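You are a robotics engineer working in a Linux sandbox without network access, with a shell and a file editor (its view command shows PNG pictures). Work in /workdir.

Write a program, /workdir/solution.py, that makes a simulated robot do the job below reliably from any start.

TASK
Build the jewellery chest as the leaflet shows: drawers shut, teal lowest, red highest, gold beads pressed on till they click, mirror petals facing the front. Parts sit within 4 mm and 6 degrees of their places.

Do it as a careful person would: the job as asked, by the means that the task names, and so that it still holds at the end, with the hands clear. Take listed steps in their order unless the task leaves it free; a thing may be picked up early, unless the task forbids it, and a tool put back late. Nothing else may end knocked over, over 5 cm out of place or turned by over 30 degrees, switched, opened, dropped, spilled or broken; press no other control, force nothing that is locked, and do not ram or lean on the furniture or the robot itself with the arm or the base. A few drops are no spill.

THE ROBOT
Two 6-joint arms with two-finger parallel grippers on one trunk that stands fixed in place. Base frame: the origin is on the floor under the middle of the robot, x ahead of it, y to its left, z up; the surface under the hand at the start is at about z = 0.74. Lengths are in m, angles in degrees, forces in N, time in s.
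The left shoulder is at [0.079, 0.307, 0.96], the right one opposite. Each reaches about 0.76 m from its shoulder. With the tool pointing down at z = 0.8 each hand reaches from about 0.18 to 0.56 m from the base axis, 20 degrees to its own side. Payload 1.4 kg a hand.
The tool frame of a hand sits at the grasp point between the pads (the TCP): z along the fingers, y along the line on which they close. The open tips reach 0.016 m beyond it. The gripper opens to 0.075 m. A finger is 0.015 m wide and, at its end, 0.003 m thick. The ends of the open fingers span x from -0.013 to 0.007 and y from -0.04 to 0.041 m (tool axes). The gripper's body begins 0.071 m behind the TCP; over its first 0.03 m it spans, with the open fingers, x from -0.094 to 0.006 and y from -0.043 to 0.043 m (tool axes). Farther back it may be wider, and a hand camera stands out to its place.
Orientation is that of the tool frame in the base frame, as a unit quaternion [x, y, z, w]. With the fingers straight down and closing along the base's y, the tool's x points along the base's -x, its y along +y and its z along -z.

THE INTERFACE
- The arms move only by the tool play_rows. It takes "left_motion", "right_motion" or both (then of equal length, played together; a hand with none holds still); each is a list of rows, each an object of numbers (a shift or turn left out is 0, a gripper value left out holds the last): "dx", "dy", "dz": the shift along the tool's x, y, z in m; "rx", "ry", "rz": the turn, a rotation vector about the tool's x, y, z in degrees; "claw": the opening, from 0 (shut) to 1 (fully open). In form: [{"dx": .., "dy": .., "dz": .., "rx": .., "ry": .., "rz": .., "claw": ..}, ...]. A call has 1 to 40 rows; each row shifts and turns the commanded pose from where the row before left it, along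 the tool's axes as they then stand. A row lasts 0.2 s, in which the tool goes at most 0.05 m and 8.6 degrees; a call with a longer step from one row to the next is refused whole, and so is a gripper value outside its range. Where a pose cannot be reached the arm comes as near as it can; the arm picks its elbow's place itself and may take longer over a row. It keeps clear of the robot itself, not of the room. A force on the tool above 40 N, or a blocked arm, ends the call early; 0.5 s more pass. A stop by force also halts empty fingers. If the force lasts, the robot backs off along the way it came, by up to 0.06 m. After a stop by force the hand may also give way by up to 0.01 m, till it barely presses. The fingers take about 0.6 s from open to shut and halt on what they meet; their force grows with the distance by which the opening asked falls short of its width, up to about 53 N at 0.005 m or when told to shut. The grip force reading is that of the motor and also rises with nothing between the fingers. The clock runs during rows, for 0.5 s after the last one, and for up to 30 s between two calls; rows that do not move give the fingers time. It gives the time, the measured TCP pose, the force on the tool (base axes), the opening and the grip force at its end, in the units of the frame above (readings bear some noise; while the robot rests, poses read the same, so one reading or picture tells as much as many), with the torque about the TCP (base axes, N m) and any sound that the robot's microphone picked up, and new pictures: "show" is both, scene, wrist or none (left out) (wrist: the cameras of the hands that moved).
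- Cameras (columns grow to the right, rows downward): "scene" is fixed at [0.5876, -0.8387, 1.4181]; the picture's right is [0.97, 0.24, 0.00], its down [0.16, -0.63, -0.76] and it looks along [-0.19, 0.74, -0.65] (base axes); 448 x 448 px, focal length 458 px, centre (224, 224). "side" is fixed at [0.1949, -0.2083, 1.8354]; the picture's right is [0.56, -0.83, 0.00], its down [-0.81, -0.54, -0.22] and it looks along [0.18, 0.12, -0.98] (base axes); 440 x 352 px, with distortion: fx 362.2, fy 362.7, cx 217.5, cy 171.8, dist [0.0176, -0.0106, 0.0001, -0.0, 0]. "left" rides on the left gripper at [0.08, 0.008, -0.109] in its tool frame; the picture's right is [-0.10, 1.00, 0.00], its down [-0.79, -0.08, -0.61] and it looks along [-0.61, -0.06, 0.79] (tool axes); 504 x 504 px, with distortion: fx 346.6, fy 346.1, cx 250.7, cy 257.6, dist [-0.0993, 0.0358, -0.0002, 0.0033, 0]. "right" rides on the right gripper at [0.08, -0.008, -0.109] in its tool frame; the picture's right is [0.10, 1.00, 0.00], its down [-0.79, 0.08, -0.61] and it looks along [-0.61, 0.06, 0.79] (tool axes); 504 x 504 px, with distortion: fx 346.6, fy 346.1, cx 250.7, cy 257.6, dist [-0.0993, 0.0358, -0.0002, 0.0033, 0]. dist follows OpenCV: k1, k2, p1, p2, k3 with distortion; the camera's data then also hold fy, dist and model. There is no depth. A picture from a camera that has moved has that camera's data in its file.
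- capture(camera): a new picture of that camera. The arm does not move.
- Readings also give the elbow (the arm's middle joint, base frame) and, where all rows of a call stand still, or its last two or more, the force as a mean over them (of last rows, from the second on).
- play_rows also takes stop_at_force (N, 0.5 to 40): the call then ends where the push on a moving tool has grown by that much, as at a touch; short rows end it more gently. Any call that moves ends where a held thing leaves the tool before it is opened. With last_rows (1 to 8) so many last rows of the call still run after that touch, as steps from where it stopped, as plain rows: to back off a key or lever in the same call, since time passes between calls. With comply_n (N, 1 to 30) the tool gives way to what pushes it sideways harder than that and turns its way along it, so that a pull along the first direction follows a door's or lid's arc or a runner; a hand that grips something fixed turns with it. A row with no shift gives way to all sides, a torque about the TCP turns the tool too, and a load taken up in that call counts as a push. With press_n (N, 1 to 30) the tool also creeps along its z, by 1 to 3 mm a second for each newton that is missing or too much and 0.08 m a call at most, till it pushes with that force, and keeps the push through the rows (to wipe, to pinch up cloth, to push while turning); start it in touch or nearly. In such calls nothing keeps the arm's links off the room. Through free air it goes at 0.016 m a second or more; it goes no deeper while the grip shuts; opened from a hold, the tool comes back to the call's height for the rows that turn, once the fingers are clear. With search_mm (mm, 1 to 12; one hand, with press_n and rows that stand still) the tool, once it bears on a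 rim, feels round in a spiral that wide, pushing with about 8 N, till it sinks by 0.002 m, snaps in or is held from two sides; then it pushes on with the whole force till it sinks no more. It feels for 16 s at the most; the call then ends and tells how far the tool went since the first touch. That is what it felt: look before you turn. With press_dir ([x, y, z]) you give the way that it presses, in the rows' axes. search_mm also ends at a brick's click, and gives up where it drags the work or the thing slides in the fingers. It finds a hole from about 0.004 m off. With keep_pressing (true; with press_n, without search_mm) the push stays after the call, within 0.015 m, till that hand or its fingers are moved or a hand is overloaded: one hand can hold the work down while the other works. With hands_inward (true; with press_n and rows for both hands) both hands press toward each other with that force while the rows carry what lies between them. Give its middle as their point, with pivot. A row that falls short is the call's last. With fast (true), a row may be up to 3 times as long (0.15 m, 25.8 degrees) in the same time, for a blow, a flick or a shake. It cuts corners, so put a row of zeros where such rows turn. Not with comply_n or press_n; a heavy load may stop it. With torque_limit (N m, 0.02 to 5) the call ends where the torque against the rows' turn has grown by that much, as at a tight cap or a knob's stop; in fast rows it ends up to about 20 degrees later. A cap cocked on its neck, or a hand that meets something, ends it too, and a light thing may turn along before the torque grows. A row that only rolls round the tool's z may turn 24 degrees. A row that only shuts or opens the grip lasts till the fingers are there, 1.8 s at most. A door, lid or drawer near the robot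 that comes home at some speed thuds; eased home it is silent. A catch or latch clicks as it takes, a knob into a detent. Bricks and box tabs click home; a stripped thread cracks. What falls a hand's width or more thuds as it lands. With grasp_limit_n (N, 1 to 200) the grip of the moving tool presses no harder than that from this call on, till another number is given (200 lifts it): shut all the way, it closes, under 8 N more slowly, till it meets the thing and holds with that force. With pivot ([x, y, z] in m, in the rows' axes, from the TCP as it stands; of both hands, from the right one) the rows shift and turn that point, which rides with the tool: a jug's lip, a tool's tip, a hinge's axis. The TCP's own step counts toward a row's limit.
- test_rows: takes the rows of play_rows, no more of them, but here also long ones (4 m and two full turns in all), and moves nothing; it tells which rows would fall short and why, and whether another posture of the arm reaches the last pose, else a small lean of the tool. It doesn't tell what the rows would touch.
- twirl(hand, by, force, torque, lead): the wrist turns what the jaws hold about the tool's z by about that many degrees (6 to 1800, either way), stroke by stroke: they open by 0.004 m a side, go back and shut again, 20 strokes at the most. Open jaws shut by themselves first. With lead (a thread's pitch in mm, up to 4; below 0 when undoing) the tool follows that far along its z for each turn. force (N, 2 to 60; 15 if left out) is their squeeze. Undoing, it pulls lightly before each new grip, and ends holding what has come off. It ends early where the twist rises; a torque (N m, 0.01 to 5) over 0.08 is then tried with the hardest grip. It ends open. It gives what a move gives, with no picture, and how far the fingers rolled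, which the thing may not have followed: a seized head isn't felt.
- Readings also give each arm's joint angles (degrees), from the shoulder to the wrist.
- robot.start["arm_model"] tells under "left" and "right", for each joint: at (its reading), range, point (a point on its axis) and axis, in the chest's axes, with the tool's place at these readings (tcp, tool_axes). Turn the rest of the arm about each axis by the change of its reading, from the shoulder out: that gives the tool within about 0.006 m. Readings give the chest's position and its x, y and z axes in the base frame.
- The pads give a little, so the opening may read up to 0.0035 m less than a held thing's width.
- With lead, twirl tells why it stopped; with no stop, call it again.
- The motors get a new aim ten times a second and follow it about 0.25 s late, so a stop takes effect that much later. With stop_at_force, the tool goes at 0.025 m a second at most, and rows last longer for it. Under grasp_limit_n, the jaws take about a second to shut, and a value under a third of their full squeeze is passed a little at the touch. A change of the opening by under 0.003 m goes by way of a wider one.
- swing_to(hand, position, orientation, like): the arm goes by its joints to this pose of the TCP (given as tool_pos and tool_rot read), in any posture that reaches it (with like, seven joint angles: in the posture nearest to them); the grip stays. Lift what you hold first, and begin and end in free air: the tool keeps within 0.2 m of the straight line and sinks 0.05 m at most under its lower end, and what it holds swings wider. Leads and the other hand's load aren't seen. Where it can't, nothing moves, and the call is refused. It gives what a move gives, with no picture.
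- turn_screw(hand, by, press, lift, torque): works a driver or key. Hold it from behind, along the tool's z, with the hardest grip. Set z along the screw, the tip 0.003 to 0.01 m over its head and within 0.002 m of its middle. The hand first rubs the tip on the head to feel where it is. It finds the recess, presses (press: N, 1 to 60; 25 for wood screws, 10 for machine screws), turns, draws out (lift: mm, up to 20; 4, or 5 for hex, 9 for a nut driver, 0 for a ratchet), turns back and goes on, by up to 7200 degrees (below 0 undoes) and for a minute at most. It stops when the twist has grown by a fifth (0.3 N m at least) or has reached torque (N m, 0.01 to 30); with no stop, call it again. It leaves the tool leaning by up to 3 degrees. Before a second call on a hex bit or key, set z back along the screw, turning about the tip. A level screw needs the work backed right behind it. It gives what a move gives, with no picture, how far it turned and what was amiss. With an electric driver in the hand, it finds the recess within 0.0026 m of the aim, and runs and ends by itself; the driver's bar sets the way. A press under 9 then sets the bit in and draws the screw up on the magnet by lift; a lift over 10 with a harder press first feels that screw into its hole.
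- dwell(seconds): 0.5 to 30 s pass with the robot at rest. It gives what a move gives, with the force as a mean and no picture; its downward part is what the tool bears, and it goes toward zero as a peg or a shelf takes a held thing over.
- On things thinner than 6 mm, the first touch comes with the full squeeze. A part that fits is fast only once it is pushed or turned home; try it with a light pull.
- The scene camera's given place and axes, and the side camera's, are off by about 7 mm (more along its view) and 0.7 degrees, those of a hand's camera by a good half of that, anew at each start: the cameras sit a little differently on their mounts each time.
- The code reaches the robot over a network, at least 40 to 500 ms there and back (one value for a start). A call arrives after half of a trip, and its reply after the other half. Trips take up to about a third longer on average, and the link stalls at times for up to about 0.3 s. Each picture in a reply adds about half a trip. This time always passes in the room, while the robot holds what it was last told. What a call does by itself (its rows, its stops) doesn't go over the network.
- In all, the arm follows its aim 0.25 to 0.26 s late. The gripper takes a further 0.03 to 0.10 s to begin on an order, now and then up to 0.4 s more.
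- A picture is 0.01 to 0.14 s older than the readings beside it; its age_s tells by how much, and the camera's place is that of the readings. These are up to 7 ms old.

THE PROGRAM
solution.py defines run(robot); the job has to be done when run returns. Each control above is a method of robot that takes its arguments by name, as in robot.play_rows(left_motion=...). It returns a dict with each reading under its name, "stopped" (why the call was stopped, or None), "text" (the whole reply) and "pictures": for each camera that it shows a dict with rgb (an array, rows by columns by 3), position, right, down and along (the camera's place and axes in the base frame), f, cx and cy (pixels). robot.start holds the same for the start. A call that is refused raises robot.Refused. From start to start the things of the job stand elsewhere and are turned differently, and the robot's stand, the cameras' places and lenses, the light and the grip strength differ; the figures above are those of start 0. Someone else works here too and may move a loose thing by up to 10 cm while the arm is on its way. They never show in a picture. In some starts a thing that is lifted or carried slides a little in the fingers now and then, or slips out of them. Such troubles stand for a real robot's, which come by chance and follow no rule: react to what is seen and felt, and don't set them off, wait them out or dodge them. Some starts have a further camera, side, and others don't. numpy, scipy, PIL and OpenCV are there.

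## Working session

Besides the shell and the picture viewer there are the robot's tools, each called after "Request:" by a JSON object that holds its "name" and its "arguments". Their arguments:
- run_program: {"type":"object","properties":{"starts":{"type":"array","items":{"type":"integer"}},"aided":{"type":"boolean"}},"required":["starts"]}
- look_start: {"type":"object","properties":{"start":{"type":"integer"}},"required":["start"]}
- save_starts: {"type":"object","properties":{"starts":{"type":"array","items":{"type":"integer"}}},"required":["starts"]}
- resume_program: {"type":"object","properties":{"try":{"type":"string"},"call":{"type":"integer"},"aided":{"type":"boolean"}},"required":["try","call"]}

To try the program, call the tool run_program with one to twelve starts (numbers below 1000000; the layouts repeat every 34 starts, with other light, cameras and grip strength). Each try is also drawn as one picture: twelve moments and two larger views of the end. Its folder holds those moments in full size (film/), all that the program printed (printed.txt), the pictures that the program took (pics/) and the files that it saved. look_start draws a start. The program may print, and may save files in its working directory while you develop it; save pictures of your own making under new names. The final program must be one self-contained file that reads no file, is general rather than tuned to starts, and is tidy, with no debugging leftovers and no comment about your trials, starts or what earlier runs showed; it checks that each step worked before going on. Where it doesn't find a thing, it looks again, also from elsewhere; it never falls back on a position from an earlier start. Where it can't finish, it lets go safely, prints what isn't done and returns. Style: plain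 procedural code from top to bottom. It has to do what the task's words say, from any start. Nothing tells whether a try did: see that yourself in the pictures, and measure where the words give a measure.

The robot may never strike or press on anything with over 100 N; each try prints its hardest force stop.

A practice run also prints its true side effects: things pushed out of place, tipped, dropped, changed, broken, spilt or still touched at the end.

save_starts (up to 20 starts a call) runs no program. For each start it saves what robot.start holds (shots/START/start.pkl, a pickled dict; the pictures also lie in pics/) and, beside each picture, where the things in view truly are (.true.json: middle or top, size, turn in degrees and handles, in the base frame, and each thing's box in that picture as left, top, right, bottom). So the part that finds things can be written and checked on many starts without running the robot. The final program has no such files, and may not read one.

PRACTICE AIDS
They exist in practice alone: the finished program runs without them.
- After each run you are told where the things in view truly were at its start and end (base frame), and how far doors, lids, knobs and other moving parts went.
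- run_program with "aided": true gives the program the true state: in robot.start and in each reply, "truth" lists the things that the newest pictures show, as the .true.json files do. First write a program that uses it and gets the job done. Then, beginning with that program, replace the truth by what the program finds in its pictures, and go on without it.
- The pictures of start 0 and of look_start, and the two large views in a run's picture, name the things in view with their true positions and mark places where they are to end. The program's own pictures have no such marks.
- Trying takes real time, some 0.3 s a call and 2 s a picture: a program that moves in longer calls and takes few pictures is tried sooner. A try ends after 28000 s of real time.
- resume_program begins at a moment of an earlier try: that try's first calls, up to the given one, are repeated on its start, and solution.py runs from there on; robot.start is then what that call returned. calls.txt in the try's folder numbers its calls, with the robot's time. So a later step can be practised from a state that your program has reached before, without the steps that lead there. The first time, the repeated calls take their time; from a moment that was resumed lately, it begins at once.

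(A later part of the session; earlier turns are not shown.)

```bash
cd /workdir && wc -l src/*.py && cat src/l_act.py
```

```text
   80 src/a_geom.py
  121 src/b_arm.py
  119 src/c_view.py
  102 src/d_shape.py
   81 src/e_parts.py
  268 src/f_move.py
  143 src/g_look.py
  129 src/h_fit.py
  102 src/i_find.py
   36 src/j_survey.py
  170 src/k_plan.py
  350 src/l_act.py
   82 src/m_run.py
 1783 total


# ---------------------------------------------------------------- taking hold

def doubt_at(T, doubt, point):
    """Restates a doubt about nudges of T, in its own axes, for nudges about the point in the outer axes."""
    R = T[:3, :3]
    A = np.hstack([np.vstack([R, 0 * R]), twists(T[None, :3, 3], R.T, point)])
    return A @ doubt @ A.T


def see_held(world, views, name, slip, astray):
    """Corrects a held part's place in its hand by the views.  Tells whether it showed in them.

    It may have slid and turned on the pads by `slip`, and the hand itself may be `astray` (mm and degrees)."""
    part = world["parts"][name]
    tool, T = tool_at(world["arms"][part["holder"]]), pose_of(world, name)
    doubt = doubt_at(tool, np.diag(np.hypot((slip, 0.3, slip, 0.7, slip, 0.7), np.repeat((astray, astray / 3), 3)) ** 2), T[:3, 3])
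    if part["kind"] == "bead":
        # Its turn does not show, and its place along its bore hardly.
        shrink = np.zeros((6, 6))
        shrink[:3, :3] = 0.6 * np.eye(3) - 0.45 * np.outer(T[:3, 2], T[:3, 2])
        doubt = shrink @ doubt @ shrink
    seen, support = fit_bodies([(view, screens_in(world, view, [name])) for view in views], [(part["shape"], T)], doubt)
    if support > 0.5:
        part["pose"] = inverse(tool) @ seen
    return support > 0.5


def still_held(world, name):
    """Whether the fingers still close on the part.  If not, it has to be looked for below them."""
    part = world["parts"][name]
    if part["holder"] and abs(world["arms"][part["holder"]]["gap"] - part["gap"]) > max(1.5, 0.25 * part["gap"]):
        part.update(pose=pose(pose_of(world, name)[:3, 3] * (1, 1, 0)), holder=None, known=False, sure=False, fallen=True)
    return part["holder"] is not None


def relax(world, hand):
    """Takes the load off the arm."""
    arm = world["arms"][hand]
    play(world, hand, paced(arm, np.array([arm["aim"], arm["q"] + arm["bias"]]), 20))


def let_go(world, hand, opening):
    """Opens the fingers and draws them back."""
    relax(world, hand)
    for name in held_by(world, hand):
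        world["parts"][name].update(pose=pose_of(world, name), holder=None)
    set_claw(world, hand, opening)
    glide(world, hand, tool_at(world["arms"][hand]) @ BACK_OFF)


def grip(world, name, step, opening):
    """Closes in on the part and shuts the fingers, which centre it.  Tells whether it is between them."""
    hand, part, arm = step["hand"], world["parts"][name], world["arms"][step["hand"]]
    T, broad = pose_of(world, name) @ step["grasp"], part["kind"] in ("side", "back", "top")
    if arrive(world, hand, T, T[:3, 2], 14, 2 if broad and step["width"] < 25 else 1.2):
        # Where there is little to pinch, the fingers are first laid on the board, or on the shoulders beside a tab.
        if apply(T, 16 * Z)[2] < 2.5:
            glide(world, hand, shifted(T, -4 * Z))
        elif broad and step["width"] > 25 and step["grasp"][2, 3] > 50:
            glide(world, hand, shifted(T, -4 * pose_of(world, name)[:3, 2]))
        miss = difference(inverse(tool_at(arm)) @ T, np.eye(4)) * (1, 0, 1, 0, 1, 0)
        set_claw(world, hand, 0)
        if max(step["width"] - 4, 1) < arm["gap"] < step["width"] + 3:
            part.update(pose=nudged(np.eye(4), miss) @ inverse(step["grasp"]), holder=hand, gap=arm["gap"])
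            return True
    let_go(world, hand, opening)
    return False


def close_up(world, hand, T, opening):
    """Brings the open hand to a pose from which it can close in on T, and takes a picture there."""
    arm, ready = world["arms"][hand], T @ BACK_OFF
    if travel(world, hand, joints_to(arm, ready), opening) and arrive(world, hand, ready @ pose(6 * Z), T[:3, 2], 6, 3):
        return look(world, hand)
    return None


def pick(world, name, step):
    hand, part, arm = step["hand"], world["parts"][name], world["arms"][step["hand"]]
    part["pose"], T = step["pick"], step["pick"] @ step["grasp"]
    q = joints_to(arm, np.stack([T @ BACK_OFF, T]))
    opening = opening_at(arm, q, step["width"], obstacles(world, [name]))[0]
    view = make_way(world, hand, q) and close_up(world, hand, T, opening)
    seen = refit(world, view, name, spread_doubt(part, 1.5, 0.7, 2 if part["kind"] == "top" else 0.7, 1.5)) if view else None
    if seen is None:
        part["sure"] = False
        return False
    part["pose"] = seen
    return grip(world, name, step, opening) and glide(world, hand, shifted(tool_at(arm), step["out"])) and still_held(world, name)


def set_down(world, name):
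    """Lays a held part on a free patch of the board, as low as the hand allows, and lets go."""
    part, chance, count = world["parts"][name], world["chance"], 4000
    hand, arm, shape = part["holder"], world["arms"][part["holder"]], part["shape"]
    yaw, pitch, roll = chance.uniform((-100, -20, -115), (100, 90, 115), (count, 3)).T[..., None]
    T = pose(chance.uniform((-170, -370, 0), (70, 370, 0), (count, 3)), turn(yaw * Z) @ turn(pitch * -Y) @ tool_pose((0, 0, 0))[:3, :3] @ turn(roll * Z))
    heights = apply(T @ part["pose"], shape["corners"])[..., 2]
    T = shifted(T, (2 - heights.min(1))[:, None] * Z)
    q, others = joints_to(arm, np.stack([T, T @ BACK_OFF, shifted(T, 35 * Z)])), part_bodies(world, [name])
    cost = posture_cost(arm, q) + np.ptp(heights, axis=1) / 5
    for i in [i for i in np.argsort(cost)[:300] if cost[i] < np.inf]:
        if (room(arm, q[:, i], arm["gap"], others, [(shape, part["pose"])]).min() > 25
                and room(arm, q[:, i], arm["gap"] + 14, obstacles(world, [name])).min() > 3
                and make_way(world, hand, q[::-1, i]) and travel(world, hand, q[2, i])):
            glide(world, hand, T[i])
            break
    let_go(world, hand, arm["gap"] + 14)
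    part.update(sure=False, fallen=True)


def look_aslant(world, hand, T):
    """A picture of what the fingers would pinch at T, from one side."""
    arm, swings = world["arms"][hand], world["chance"].uniform((-55, -25, -25), (55, 25, 25), (300, 3))
    q = joints_to(arm, T @ pose(R=turn(swings)) @ pose(-Z * world["chance"].uniform(55, 100, (300, 1))))
    cost = posture_cost(arm, q[None]) + np.abs(np.abs(swings[:, 0]) - 40) / 4 + length(swings[:, 1:]) / 20
    for i in np.argsort(cost)[:40]:
        if cost[i] < 9 and free_room(world, hand, q[[i]], 75)[0] > 22:
            return look(world, hand) if travel(world, hand, q[i], 75) else None
    return None


def hand_over(world, name, step):
    """The taker looks at the part from the side, then from where it closes in."""
    taker, giver = step["hand"], world["arms"][OTHER[step["hand"]]]
    if not (make_way(world, giver["name"], step["meeting"][None]) and travel(world, giver["name"], step["meeting"]) and still_held(world, name)):
        return False
    view = look_aslant(world, taker, pose_of(world, name) @ step["grasp"])
    seen = view and still_held(world, name) and see_held(world, [view], name, 5, 1.5)
    view = still_held(world, name) and close_up(world, taker, pose_of(world, name) @ step["grasp"], step["width"] + 26)
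    if not (view and still_held(world, name) and (see_held(world, [view], name, 1 if seen else 4, 1.8) or seen)):
        return False
    width = giver["gap"]
    if not grip(world, name, step, step["width"] + 26):
        return False
    let_go(world, giver["name"], width + 22)
    return still_held(world, name)


# ---------------------------------------------------------------- fitting parts together

def anchor(world, view, names, play):
    """Moves the view so that these parts show where they are taken to stand.  Tells whether they showed."""
    bodies = [(world["parts"][name]["shape"], world["parts"][name]["pose"]) for name in names]
    T = bodies[0][1]
    doubt = np.diag(play) ** 2 + doubt_at(pose(view["pose"][:3, 3]), view["doubt"], T[:3, 3])
    seen, support = fit_bodies([(view, screens_in(world, view, names))], bodies, doubt)
    if support > 0.45:
        place_view(world, view, T @ inverse(seen) @ view["pose"])
    return support > 0.45


def take_aim(world, name, job, goal):
    """Measures the held part against its place, with its own hand's camera and with the other one.

    The other hand looks from two sides if the first does not see the place, and stays to watch if it is out of the way."""
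    part = world["parts"][name]
    hand, arm, other = part["holder"], world["arms"][part["holder"]], world["arms"][OTHER[part["holder"]]]
    targets = [outline_near(world, names, job["mouth"]) for names in ([name], job["on"])]
    own, wishes = look(world, hand), {"athwart": job["way"] / 2, "along": tool_at(arm)[:3, 1]}
    anchored = anchor(world, own, job["on"], job["play"])
    views, watch = [own] if anchored else [], None
    for _ in range(3):
        if len(views) < 2:
            watch = look_at(world, OTHER[hand], targets, steep=35, distance=180, wanted=28, **wishes)
            if watch and anchor(world, watch, job["on"], job["play"]):
                views.append(watch)
                wishes = {"athwart": 1.3 * unit(job["mouth"] - watch["pose"][:3, 3])}
    seen = views and still_held(world, name) and see_held(world, views, name, 2.5 * len(views), 0.7 if anchored else 2.5)
    T = goal @ inverse(part["pose"]) if seen else tool_at(arm)
    q = joints_to(arm, np.stack([T, T @ BACK_OFF, shifted(T, -job["entry"] * job["way"])]))
    stays = watch and min(room(arm, q, arm["gap"] + 22, arm_bodies(other)).min() - 5, leeway(arm, q, other, other["q"]).min()) > 12
    world["watcher"] = OTHER[hand] if stays else None
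    return (stays or park(world, OTHER[hand])) and seen


def rub(world, hand, way, ease):
    """Moves the command once round a small circle about the way, rocking the tool, and eases the push by so many mm."""
    arm = world["arms"][hand]
    radii = turn(np.arange(0, 361, 45)[:, None] * way) @ np.roll(way, 1)
    steps = np.vstack([np.c_[4 * radii, 0.8 * cross(way, radii)], np.zeros(6)]) - np.r_[ease * way, 0, 0, 0]
    play(world, hand, arm["aim"] + joints_to(arm, nudged(tool_at(arm), steps)) - joints_to(arm, tool_at(arm)))


def peck(world, name, job, goal, scatter):
    """Sets the part lightly against its place and rubs it about there, again and again, till it enters.  Tells whether it did."""
    part, way = world["parts"][name], job["way"]
    hand, arm = part["holder"], world["arms"][part["holder"]]
    touching = shifted(goal, job["lift"] * Z - job["entry"] * way)
    tip = apply(inverse(touching), job["mouth"])
    for offset in scatter:
        T = shifted(touching, offset) @ inverse(part["pose"])
        if not (stroke(world, hand, T, way, 6, job["throat"] + 3.5) and still_held(world, name)):
            return world["snapped"]
        miss = apply(pose_of(world, name), tip) - job["mouth"] - offset
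        if miss @ way < job["throat"] and not world["snapped"]:
            rub(world, hand, way, -3)
        reached = apply(pose_of(world, name), tip) - job["mouth"]
        if world["snapped"] or reached @ way > job["throat"]:
            return world["snapped"] or length(cross(reached, way)) < 4.5
        arm["bias"] = arm["bias"] + 0.5 * (joints_to(arm, shifted(T, miss @ way * way - miss)) - joints_to(arm, T))
    return False


def shove(world, hand, way, distance, most):
    """Pushes the tool so far along the way, leading it by up to `most` and steering it back onto its line.

    It stops at a snap, and well short of the force that would slide the board."""
    arm = world["arms"][hand]
    start, steer, lead, gone, snapped = tool_at(arm), np.zeros(6), 5.0, 0.0, world["snapped"]
    for _ in range(60):
        on_line = shifted(start, gone * way)
        steer = np.clip(steer + 0.4 * (joints_to(arm, on_line) - arm["q"]), -4, 4)
        along = joints_to(arm, shifted(on_line, way)) - joints_to(arm, on_line)
        aim = joints_to(arm, on_line) + lead * along + FRICTION * np.sign(along) + arm["bias"] + steer
        played = play(world, hand, paced(arm, np.array([arm["aim"], aim]), 12))
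        before, gone = gone, (tool_at(arm) - start)[:3, 3] @ way
        hard = lead >= most or (lead > 5 and world["reply"][hand + "_contact_force"] @ way < -10)
        if not played or world["snapped"] > snapped or gone > distance or (hard and gone < before + 0.7):
            break
        lead = min(lead + 3.5 * (not hard), most) if gone < before + 2 else max(lead - 1, 5)
    return gone


def steady(world, hand):
    """Leans this hand's shut fingers on the top, so that the other hand's push does not tip the chest.  Tells whether it does."""
    arm, other = world["arms"][hand], world["arms"][OTHER[hand]]
    yaw, pitch, roll, x, y = world["chance"].uniform((-100, 0, -115, -30, -45), (100, 80, 115, -10, 45), (30000, 5)).T[..., None]
    R = turn(yaw * Z) @ turn(pitch * -Y) @ tool_pose((0, 0, 0))[:3, :3] @ turn(roll * Z)
    T = pose(apply(pose_of(world, "top"), x * X + y * Y + 13 * Z), R) @ pose(-16 * Z)
    q = joints_to(arm, np.stack([shifted(T, 30 * Z), T]))
    cost = posture_cost(arm, q) + pitch[:, 0] / 20 + length(q[0] - arm["q"]) / 100
    usable = np.nonzero(cost < np.inf)[0][:800]
    crowded = 45 - room(arm, q[1, usable], 0, arm_bodies(other), enough=45, stride=5) if len(usable) else 0
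    for i in usable[np.argsort(cost[usable] + crowded / 3)][:60]:
        if min(free_room(world, hand, q[:1, i], 0)[0] - 20, room(arm, q[1:, i], 0, obstacles(world, ["top"]))[0] - 5,
               room(arm, q[1:, i], 0, arm_bodies(other))[0] - 20, leeway(arm, q[1:, i], other, other["q"])[0] - 15) > 0:
            world["watcher"] = None
            set_claw(world, hand, 0)
            if not (travel(world, hand, q[0, i]) and arrive(world, hand, shifted(T[i], 14 * Z), -Z, 8, 3)):
                return False
            shove(world, hand, -Z, 25, 20)
            return True
    return False


def ease_off(world, hand, steadied):
    """Ends a push, and then lifts the other hand if it steadied the chest."""
    relax(world, hand)
    if steadied:
        glide(world, OTHER[hand], shifted(tool_at(world["arms"][OTHER[hand]]), 35 * Z))


def drive(world, name, job, goal):
    """Pushes a part that has entered on to where it is let go, and rubs it free where it sticks.

    Tells whether it got far enough in to stay there by itself."""
    hand, way = world["parts"][name]["holder"], job["way"]
    steadied = job["tips"] and not world["snapped"] and steady(world, OTHER[hand])
    for _ in range(3):
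        if world["snapped"] or not still_held(world, name):
            break
        left = (goal - pose_of(world, name))[:3, 3] @ way - job["short"]
        left -= shove(world, hand, way, left + (6 if job["snaps"] else 0 if job["short"] else 2), job["most"])
        if world["snapped"] or (left < 2.5 and not job["snaps"]):
            break
        rub(world, hand, way, 0)
    left = (goal - pose_of(world, name))[:3, 3] @ way - job["short"]
    ease_off(world, hand, steadied)
    return world["snapped"] or (still_held(world, name) and left < (job["entry"] - job["short"]) / 2)


def put(world, name, job, goal):
    part, way = world["parts"][name], job["way"]
    hand, arm = part["holder"], world["arms"][part["holder"]]
    near = shifted(goal, 4 * job["lift"] * Z - (job["entry"] + 6) * way)
    hover = shifted(near, job["aside"] - (HOVER - 6) * way)
    q = joints_to(arm, np.stack([hover, goal]) @ inverse(part["pose"]))
    if not (make_way(world, hand, q) and travel(world, hand, q[0])):
        return False
    for spread in (0.3, 0.8, 1.3):
        if not (still_held(world, name) and arrive(world, hand, hover @ inverse(part["pose"]), way, 6, 3)):
            return False
        scatter = cross(way, world["chance"].normal(size=(4, 3))) * np.linspace(0, 2 * spread, 4)[:, None]
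        if (take_aim(world, name, job, goal) and arrive(world, hand, near @ inverse(part["pose"]), way, 8, 1.2)
                and peck(world, name, job, goal, scatter) and drive(world, name, job, goal)):
            q = joints_to(arm, np.stack([tool_at(arm), tool_at(arm) @ BACK_OFF]))
            let_go(world, hand, opening_at(arm, q, arm["gap"], obstacles(world, [name]))[0])
            return True
        if part["holder"]:
            relax(world, hand)
            glide(world, hand, shifted(tool_at(arm), ((hover - pose_of(world, name))[:3, 3] @ way) * way))
    return False


def press(world, name, job):
    """Pushes a part that has entered its place the rest of the way, with the fingertips on a spot of it."""
    part, way, bodies, (spot, gap) = world["parts"][name], job["way"], obstacles(world, [name]), job["push"]
    yaw, pitch = (each.ravel() for each in np.meshgrid(np.arange(-45, 46, 15), np.arange(0, 91, 5)))
    R = turn(yaw[:, None] * Z) @ turn(pitch[:, None] * -Y) @ tool_pose((0, 0, 0))[:3, :3]
    tips = apply(pose(R=R), box((-5, 6.3), (-gap / 2 - 1, gap / 2 + 1), (16,)))
    foremost = R @ (0.5, 0, 16)
    foremost += ((tips @ way).max(1) - foremost @ way)[:, None] * way
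    T, short = pose(apply(job["goal"], spot) - foremost, R), (job["goal"] - part["pose"])[:3, 3] @ way
    options = []
    for hand, arm in world["arms"].items():
        q = joints_to(arm, np.stack([T, shifted(T, -short * way), shifted(T, -(short + 25) * way)]))
        cost = posture_cost(arm, q) + np.where(R[:, :, 2] @ way > 0.6, 6 * (1 - R[:, :, 2] @ way), np.inf) + np.abs(yaw) / 15
        for i in [i for i in np.argsort(cost)[:40] if cost[i] < np.inf]:
            options.append((cost[i] + crowding(room(arm, q[:, i], gap, bodies).min()), hand, i))
    cost, hand, i = min(options, default=(np.inf, None, None))
    if cost == np.inf:
        return False
    arm, ready, world["watcher"] = world["arms"][hand], shifted(T[i], -(short + 25) * way), None
    q = joints_to(arm, np.stack([ready, T[i]]))
    if not (make_way(world, hand, q) and travel(world, hand, q[0], gap) and arrive(world, hand, ready, way, 8, 2)):
        return False
    look(world, hand)
    if arrive(world, hand, shifted(ready, 20 * way), way, 8, 1.5):
        steadied = job["tips"] and steady(world, OTHER[hand])
        shove(world, hand, way, short + 8 + 3 * job["snaps"], job["most"])
        ease_off(world, hand, steadied)
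    part["pose"] = shifted(part["pose"], max(short - 1, 0) * way)
    return glide(world, hand, shifted(tool_at(arm), -35 * way))


def inspect(world, name, job, goal):
    """How far short of its goal a part that was let go sits, or None if it does not show on the way there."""
    part, way = world["parts"][name], job["way"]
    part["pose"] = shifted(goal, -max((goal - part["pose"])[:3, 3] @ way, 0) * way)
    # A drawer that stands out may droop.
    droop = np.array([0, 0, -1.6, 0, -2.3, 0]) * (job["short"] > 0) * (goal - part["pose"])[0, 3] / 35
    doubt = spread_doubt(part, 0.7, 0.7, 1.2, 1.2) + np.outer(droop, droop)
    doubt[:3, :3] += 3.5 ** 2 * np.outer(way, way)
    hands = sorted(HANDS, key=lambda hand: length(tool_at(world["arms"][hand])[:3, 3] - job["mouth"]))
    for hand in [None] * bool(world["watcher"]) + hands:
        if hand is None:
            view = look(world, world["watcher"])
        else:
            targets = [outline_near(world, names, job["mouth"]) for names in ([name], job["against"])]
            view = look_at(world, hand, targets, steep=35, athwart=way, along=goal[:3, 1])
        usable = view and (anchor(world, view, job["against"], job["play"]) or view["placed"])
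        seen = refit(world, view, name, doubt, by_colour=False) if usable else None
        miss = None if seen is None else difference(nudged(goal, droop), seen)
        if miss is not None and length(cross(miss[:3], way)) < 3.5 and length(miss[3:]) < 5.5:
            part["pose"] = seen
            return miss[:3] @ way
    return None
```

```bash
cd /workdir && cat src/m_run.py src/k_plan.py
```

```text
# ---------------------------------------------------------------- the leaflet's steps

TRIES = 5


def new_job(goal, way, entry, mouth, on, **more):
    """The part enters the mouth along the way, and is home at the goal after `entry` mm.

    It is aimed at the parts that it goes `on`, which may stand off by their `play`, and checked `against` some.
    It waits `aside` of its way, is guided from the `throat` on, pushed with a lead of `most` mm, and let go `short`
    of home.  `push` is the spot on it, and the gap between the fingers, for pressing it home, which `tips` the chest
    unless that is held down."""
    return {"goal": goal, "way": way, "entry": entry, "mouth": np.array(mouth, float), "on": on, "against": on,
            "play": (1, 1, 0.3, 0.2, 0.2, 1), "aside": np.zeros(3), "lift": 0, "throat": 4.5, "most": 10, "short": 0,
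            "push": None, "snaps": False, "tips": False, **more}


def leaflet():
    walls = ["plinth", "first side panel", "second side panel", "back panel"]
    jobs = {"first side panel": new_job(part_pose((1.5, 44, 22)), -Z, 15, (1.5, 44, 22), walls[:1]),
            "second side panel": new_job(part_pose((1.5, -44, 22), 180), -Z, 15, (1.5, -44, 22), walls[:2]),
            "back panel": new_job(part_pose((37, 0, 22), -90), -Z, 15, (37, 0, 22), walls[:3], aside=16 * X),
            "top": new_job(part_pose((2.5, 0, 130.5)), -Z, 7, (2.5, 0, 137.5), walls, push=((-8, 0, 11), 0))}
    for k, (colour, short) in enumerate((("teal", 35), ("purple", 35), ("red", 15))):
        jobs[colour + " drawer"] = new_job(part_pose((-36.5, 0, 22 + 36 * k)), X, 66.5, (-36.5, 0, 38 + 36 * k), walls + ["top"],
                                           aside=(8 * X + 10 * Z) * (k < 2), short=short, push=((-5, 0, 16.5), 18), throat=10.5, lift=0.7)
    for k, (name, colour) in enumerate((("first", "teal"), ("second", "purple"), ("third", "red"))):
        jobs[name + " bead"] = new_job(pose((-49, 0, 38.5 + 36 * k), turn(-90 * Y)), X, 9.5, (-51, 0, 38.5 + 36 * k), [colour + " drawer"],
                                       against=walls + ["top"], play=(1.5, 1.2, 0.6, 0.5, 0.5, 1), most=22, push=((0, 0, 7.5), 0),
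                                       snaps=True, tips=k > 0)
    for name, y in (("first short petal", -36.5), ("second short petal", 36.5), ("tall petal", 0)):
        jobs[name] = new_job(part_pose((20.5, y, 152.5), -90), -Z, 10.5, (20.5, y, 152.5), ["top"])
    return jobs


def seat(world, name, job, goal):
    """Checks that a part that was let go is home, and presses it on where it isn't."""
    for allowed in (1.5 if job["push"] else 3.2, 2, 3.2):
        short = inspect(world, name, job, goal)
        if short is not None and short < allowed and (world["snapped"] or not job["snaps"] or allowed > 3):
            world["parts"][name]["pose"] = goal
            return True
        if short is None or not (job["push"] and press(world, name, job)):
            break
    world["parts"][name]["sure"] = False
    return False


def mount(world, name, job):
    """Brings one part to its place, beginning anew from where it is after each mishap."""
    part, world["snapped"] = world["parts"][name], False
    for _ in range(TRIES):
        if not (still_held(world, name) or part["sure"] or find(world, name)):
            return False
        steps = plan(world, name, job)
        if steps is None and part["holder"]:
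            set_down(world, name)
        elif steps and (part["holder"] or pick(world, name, steps[0])) and all(hand_over(world, name, step) for step in steps[1:]):
            goal = pose(job["goal"][:3, 3], steps[-1]["put"][:3, :3])
            if put(world, name, job, goal) and seat(world, name, job, goal):
                return True
        part["tried"] += steps or []
    return False


def run(robot):
    world, jobs = new_world(robot), leaflet()
    if survey(world):
        for name in [*STREWN, *jobs]:
            if not world["parts"][name]["sure"]:
                find(world, name)
        for name in list(jobs):
            if not mount(world, name, jobs[name]):
                break
            del jobs[name]
    for hand in HANDS:
        for name in held_by(world, hand):
            set_down(world, name)
        park(world, hand)
    print("Not done: " + ", ".join(jobs) if jobs else "The chest is built.")


# ---------------------------------------------------------------- choosing grasps

BACK_OFF = pose(-Z * 45)
HOVER = 22
# The hand as a few balls, (x, z, radius) in the tool frame, for a first guess at whether two hands fit.
HAND_BALLS = np.array([(0, 9, 8), (-6, -5, 14), (-15, -25, 23), (-28, -48, 34), (-66, -68, 40), (-20, -72, 40),
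                       (-44, -125, 42), (-44, -185, 48), (45, -118, 16), (90, -115, 24)], float)


def pinches_of(kind):
    """Places to pinch a part: point, closing axis, width, the spot (x, z) of the pads that meets the point, cost."""
    if kind in ("side", "back"):
        spots = [(0, 95, 0), (-24, 95, 0.5), (24, 95, 0.5), (-24, 52, 0.5), (24, 52, 0.5), (-24, 14, 1), (24, 14, 1), (0, 12, 1)]
        return ([((x, 0, z), Y, 5, (0.5, 0), cost) for x, z, cost in spots] + [((0, 0, 112), X, 29, (x, 8), 25) for x in (4.5, 5.5, 6.5)]
                + [((0, 0, -7), X, 29, (1.5, depth), 60) for depth in (11, 15.2)])
    if kind == "top":
        rim = [(-35, -30), (-35, 0), (-35, 30), (-20, -43), (-20, 43)]
        return ([((18, y, 17), X, 18, (0.5, depth), abs(y) / 40) for y in (-30, 0, 30) for depth in (11, 13)]
                + [((x, y, 5.5), Z, 11, (0.5, 2), 1 + abs(y) / 40) for x, y in rim])
    if kind == "bead":
        return [((0, 0, 0), Y, 18, (x, 11.7), abs(x - 0.5) / 3) for x in (-2.2, 0.5, 3.3)]
    if kind in ("tall", "short"):
        height = SHAPES[kind]["high"][2]
        spots = [(0, 0, 1.5), (0, 0.45, 0), (0, 0.7, 0.5), (0, 0.82, 1.5), (-0.15, 0.5, 1), (0.15, 0.5, 1)]
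        return ([((x * height, 0, z * height), Y, 5.5, (0.5, 7), cost) for x, z, cost in spots]
                + [((0, 0, z * height), X, width * height, (0.5, depth), cost)
                   for z, width, depth, cost in ((0.29, 0.617, 8, 5), (0.52, 0.585, 8, 6), (0.29, 0.617, 15.2, 60))])
    peg = [((-10, 0, 16.5), turn(roll * X) @ Y, 6, (x, 11.5), abs(roll) / 30) for roll in (-60, -30, 0, 30, 60) for x in (-4.5, 5.5)]
    return peg + [((x, side * 38.5, z), Y, 3, (0.5, 10), 4) for side in (-1, 1) for x, z in ((18, 24), (21, 26.5))]


def grasps_for(world, kind):
    """Tool poses on a part, with their widths and costs: its pinches at every angle that it leaves free."""
    if kind + " grasps" not in world:
        grasps, from_above = [], kind in ("bead", "teal", "purple", "red")
        for point, axis, width, (x, z), cost in pinches_of(kind):
            for y in (axis, -axis):
                for along in turn(np.arange(0, 360, 7.5 if from_above else 15)[:, None] * axis) @ (Y if axis[0] else X):
                    G = pose(point, np.c_[cross(y, along), y, along]) @ pose((-x, 0, -z))
                    hands = hand_bodies(G, width + 5) + hand_bodies(G, width + 26)[1:3] + hand_bodies(G @ pose(-Z * 12), width + 26)[1:3]
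                    if (along[2] < -0.35 or not from_above) and distance_to(SHAPES[kind], skin_of(hands)).min() > 0.8:
                        grasps.append((G, width, cost))
        world[kind + " grasps"] = [np.array(column, float) for column in zip(*grasps)]
    return world[kind + " grasps"]


def spins_of(kind):
    """The turns that leave a part as it is."""
    return pose(R=turn(np.arange(0, 360, {"bead": 15, "back": 180}.get(kind, 360))[:, None] * Z))


def posture_cost(arm, q):
    margin = joint_margin(arm, q).min(0)
    return np.where(margin > 1.5, np.maximum(14 - margin, 0) / 4, np.inf)


def crowding(spare):
    """The cost of having so little room."""
    return np.where(spare > 1.5, np.maximum(7 - spare, 0) ** 2 / 2, np.inf)


def opening_at(arm, q, width, bodies):
    """How wide the fingers are best opened around a part of this width in these postures, and the room left then."""
    spare = [room(arm, q, width + extra, bodies).min() for extra in (22, 14, 8)]
    best = np.argmax(np.minimum(spare, (6, 4.5, 3)) + (0.2, 0.1, 0))
    return width + (22, 14, 8)[best], spare[best]


def meeting(world, name, giver, held, taken, widths):
    """Joint angles for the giver at which the part can change from the one grasp to the other."""
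    one, two, chance, count = world["arms"][giver], world["arms"][OTHER[giver]], world["chance"], 1500
    yaw = chance.uniform(-30, 110, count) * (1 if giver == "right" else -1)
    R = (turn(yaw[:, None] * Z) @ turn(chance.uniform(0, 110, (count, 1)) * -Y) @ tool_pose((0, 0, 0))[:3, :3]
         @ turn(chance.uniform(-115, 115, (count, 1)) * Z))
    giving = pose(between_arms(world) + chance.uniform((230, -90, -70), (390, 90, 60), (count, 3)), R)
    taking = giving @ inverse(held) @ taken
    q, p = (joints_to(arm, np.stack([T, T @ BACK_OFF])) for arm, T in ((one, giving), (two, taking)))
    cost = posture_cost(one, q) + posture_cost(two, p) + length(q[0] - one["q"]) / 100 + np.abs(p[0, :, 5]) / 100
    cost += np.maximum(np.abs(p[1, :, 0]) - 60, 0) / 10 + np.maximum(-190 - giving[:, 0, 3], 0) / 30
    cost[joint_margin(two, p).min(0) < 8] = np.inf
    bodies, load = obstacles(world, [name]), [(world["parts"][name]["shape"], inverse(held))]
    for i in [i for i in np.argsort(cost)[:25] if cost[i] < 6]:
        if min(room(two, p[:, i], widths[1] + 26, arm_bodies(one, q[0, i], widths[0])).min(),
               room(one, q[:, i], widths[0] + 22, arm_bodies(two, p[0, i], widths[1])).min()) < 7:
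            return None
        if min(leeway(two, p[:, i], one, q[0, i]).min(), room(one, q[:, i], widths[0] + 22, bodies, load).min() - 15,
               room(two, p[:, i], widths[1] + 26, bodies).min() - 15) > 10:
            return q[0, i]
    return None


def cheapest_chain(starts, swaps, ends):
    """The (hand, grasp) steps, with up to three changes of hand, that cost least in all."""
    best = np.inf, None
    for hand in HANDS:
        value, came = starts[hand], []
        for _ in range(4):
            total = value + ends[hand]
            if total.min() < best[0]:
                chain = [(hand, total.argmin())]
                for origin in came[::-1]:
                    chain.insert(0, (OTHER[chain[0][0]], origin[chain[0][1]]))
                best = total.min(), chain
            through = value[:, None] + swaps[hand]
            value, came, hand = through.min(0), came + [through.argmin(0)], OTHER[hand]
    return best[1]


def plan(world, name, job):
    """How the part gets from where it is to the goal: a list of steps, each with a hand and its grasp.

    The first step has the part's pose to pick it at, later ones a meeting, the last one the goal as turned."""
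    part, arms, way = world["parts"][name], world["arms"], job["way"]
    goal = shifted(job["goal"], -job["short"] * way)
    (grasps, widths, costs), spins, bodies = grasps_for(world, part["kind"]), spins_of(part["kind"]), obstacles(world, [name])
    if part["holder"]:
        grasps = np.concatenate([grasps, inverse(part["pose"])[None]])
        widths, costs = np.r_[widths, arms[part["holder"]]["gap"]], np.r_[costs, 0]
    poses = {"pick": pose_of(world, name) @ spins, "put": goal @ spins}
    lever = length(cross(grasps[:, :3, 3] - part["shape"]["faces"][:, 0].mean(0), way @ goal[:3, :3]))
    joints, cost, guessed, costs = {}, {}, {}, {hand: costs / 2 for hand in HANDS}
    for step in part["tried"]:
        costs[step["hand"]] += 2 * np.exp(-length(difference(grasps, step["grasp"]) / np.repeat((12, 25), 3)) ** 2)
    miss = (job["goal"] - poses["pick"][0])[:3, 3]
    out = (miss @ way - job["entry"] - 12) * way if length(cross(miss, way)) < 12 and miss @ way < job["entry"] + 5 else 32 * Z
    outside = (job["short"] - job["entry"]) * way
    for end, clear in (("pick", [out]), ("put", [outside - 14 * way, outside + job["aside"] - (HOVER + 3) * way])):
        T = poses[end][:, None] @ grasps
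        outline = np.array([np.vstack([apply(P, shape["corners"]) for shape, P in hand_bodies(np.eye(4), width + 8)]) for width in widths])
        guessed[end] = crowding(clearance(apply(T, outline), bodies, 8).min(-1))
        for hand in HANDS:
            joints[end, hand] = joints_to(arms[hand], np.stack([T @ BACK_OFF, T] + [shifted(T, shift) for shift in clear]))
            cost[end, hand] = guessed[end] + posture_cost(arms[hand], joints[end, hand]) + costs[hand]
            cost[end, hand] += (1 + T[..., 2, 2]) / 2 + (lever / 20 if end == "put" else 0)
            if end == "pick" and part["holder"]:
                cost[end, hand] = np.where((np.arange(len(grasps)) == len(grasps) - 1) & (hand == part["holder"]), 0, np.inf)[None]
    balls = apply(grasps, HAND_BALLS[:, :2] @ [X, Z]).astype(np.float32)
    apart = np.min([length(balls[:, None, k] - balls[None, :, m]) - HAND_BALLS[k, 2] - HAND_BALLS[m, 2]
                    for k in range(len(HAND_BALLS)) for m in range(len(HAND_BALLS))], 0)
    swaps = {hand: np.where(apart > 6, 4 + np.maximum(30 - apart, 0) / 10 + costs[OTHER[hand]], np.inf) for hand in HANDS}
    checked = {}
    for _ in range(600):
        chain = cheapest_chain({hand: cost["pick", hand].min(0) for hand in HANDS}, swaps, {hand: cost["put", hand].min(0) for hand in HANDS})
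        if chain is None:
            break
        steps = [{"hand": hand, "grasp": grasps[i], "width": widths[i], "out": out} for hand, i in chain]
        for end, k in (("put", -1), ("pick", 0))[:1 if part["holder"] else 2]:
            hand, i = chain[k]
            spin = cost[end, hand][:, i].argmin()
            if (end, hand, spin, i) not in checked:
                q = joints[end, hand][:, spin, i]
                opening, spare = opening_at(arms[hand], q[:2], widths[i], bodies)
                spare = min(spare, room(arms[hand], q[1:], widths[i], bodies).min())
                cost[end, hand][spin, i] += max(crowding(spare) - guessed[end][spin, i], 0) + (widths[i] + 22 - opening) / 7
                checked[end, hand, spin, i] = True
                break
            steps[k][end] = poses[end][spin]
        else:
            for step, (hand, i), (_, j) in zip(steps[1:], chain, chain[1:]):
                if (hand, i, j) not in checked:
                    checked[hand, i, j] = meeting(world, name, hand, grasps[i], grasps[j], widths[[i, j]])
                step["meeting"] = checked[hand, i, j]
                if step["meeting"] is None:
                    swaps[hand][i, j] = np.inf
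                    break
            else:
                return steps
    return None
```

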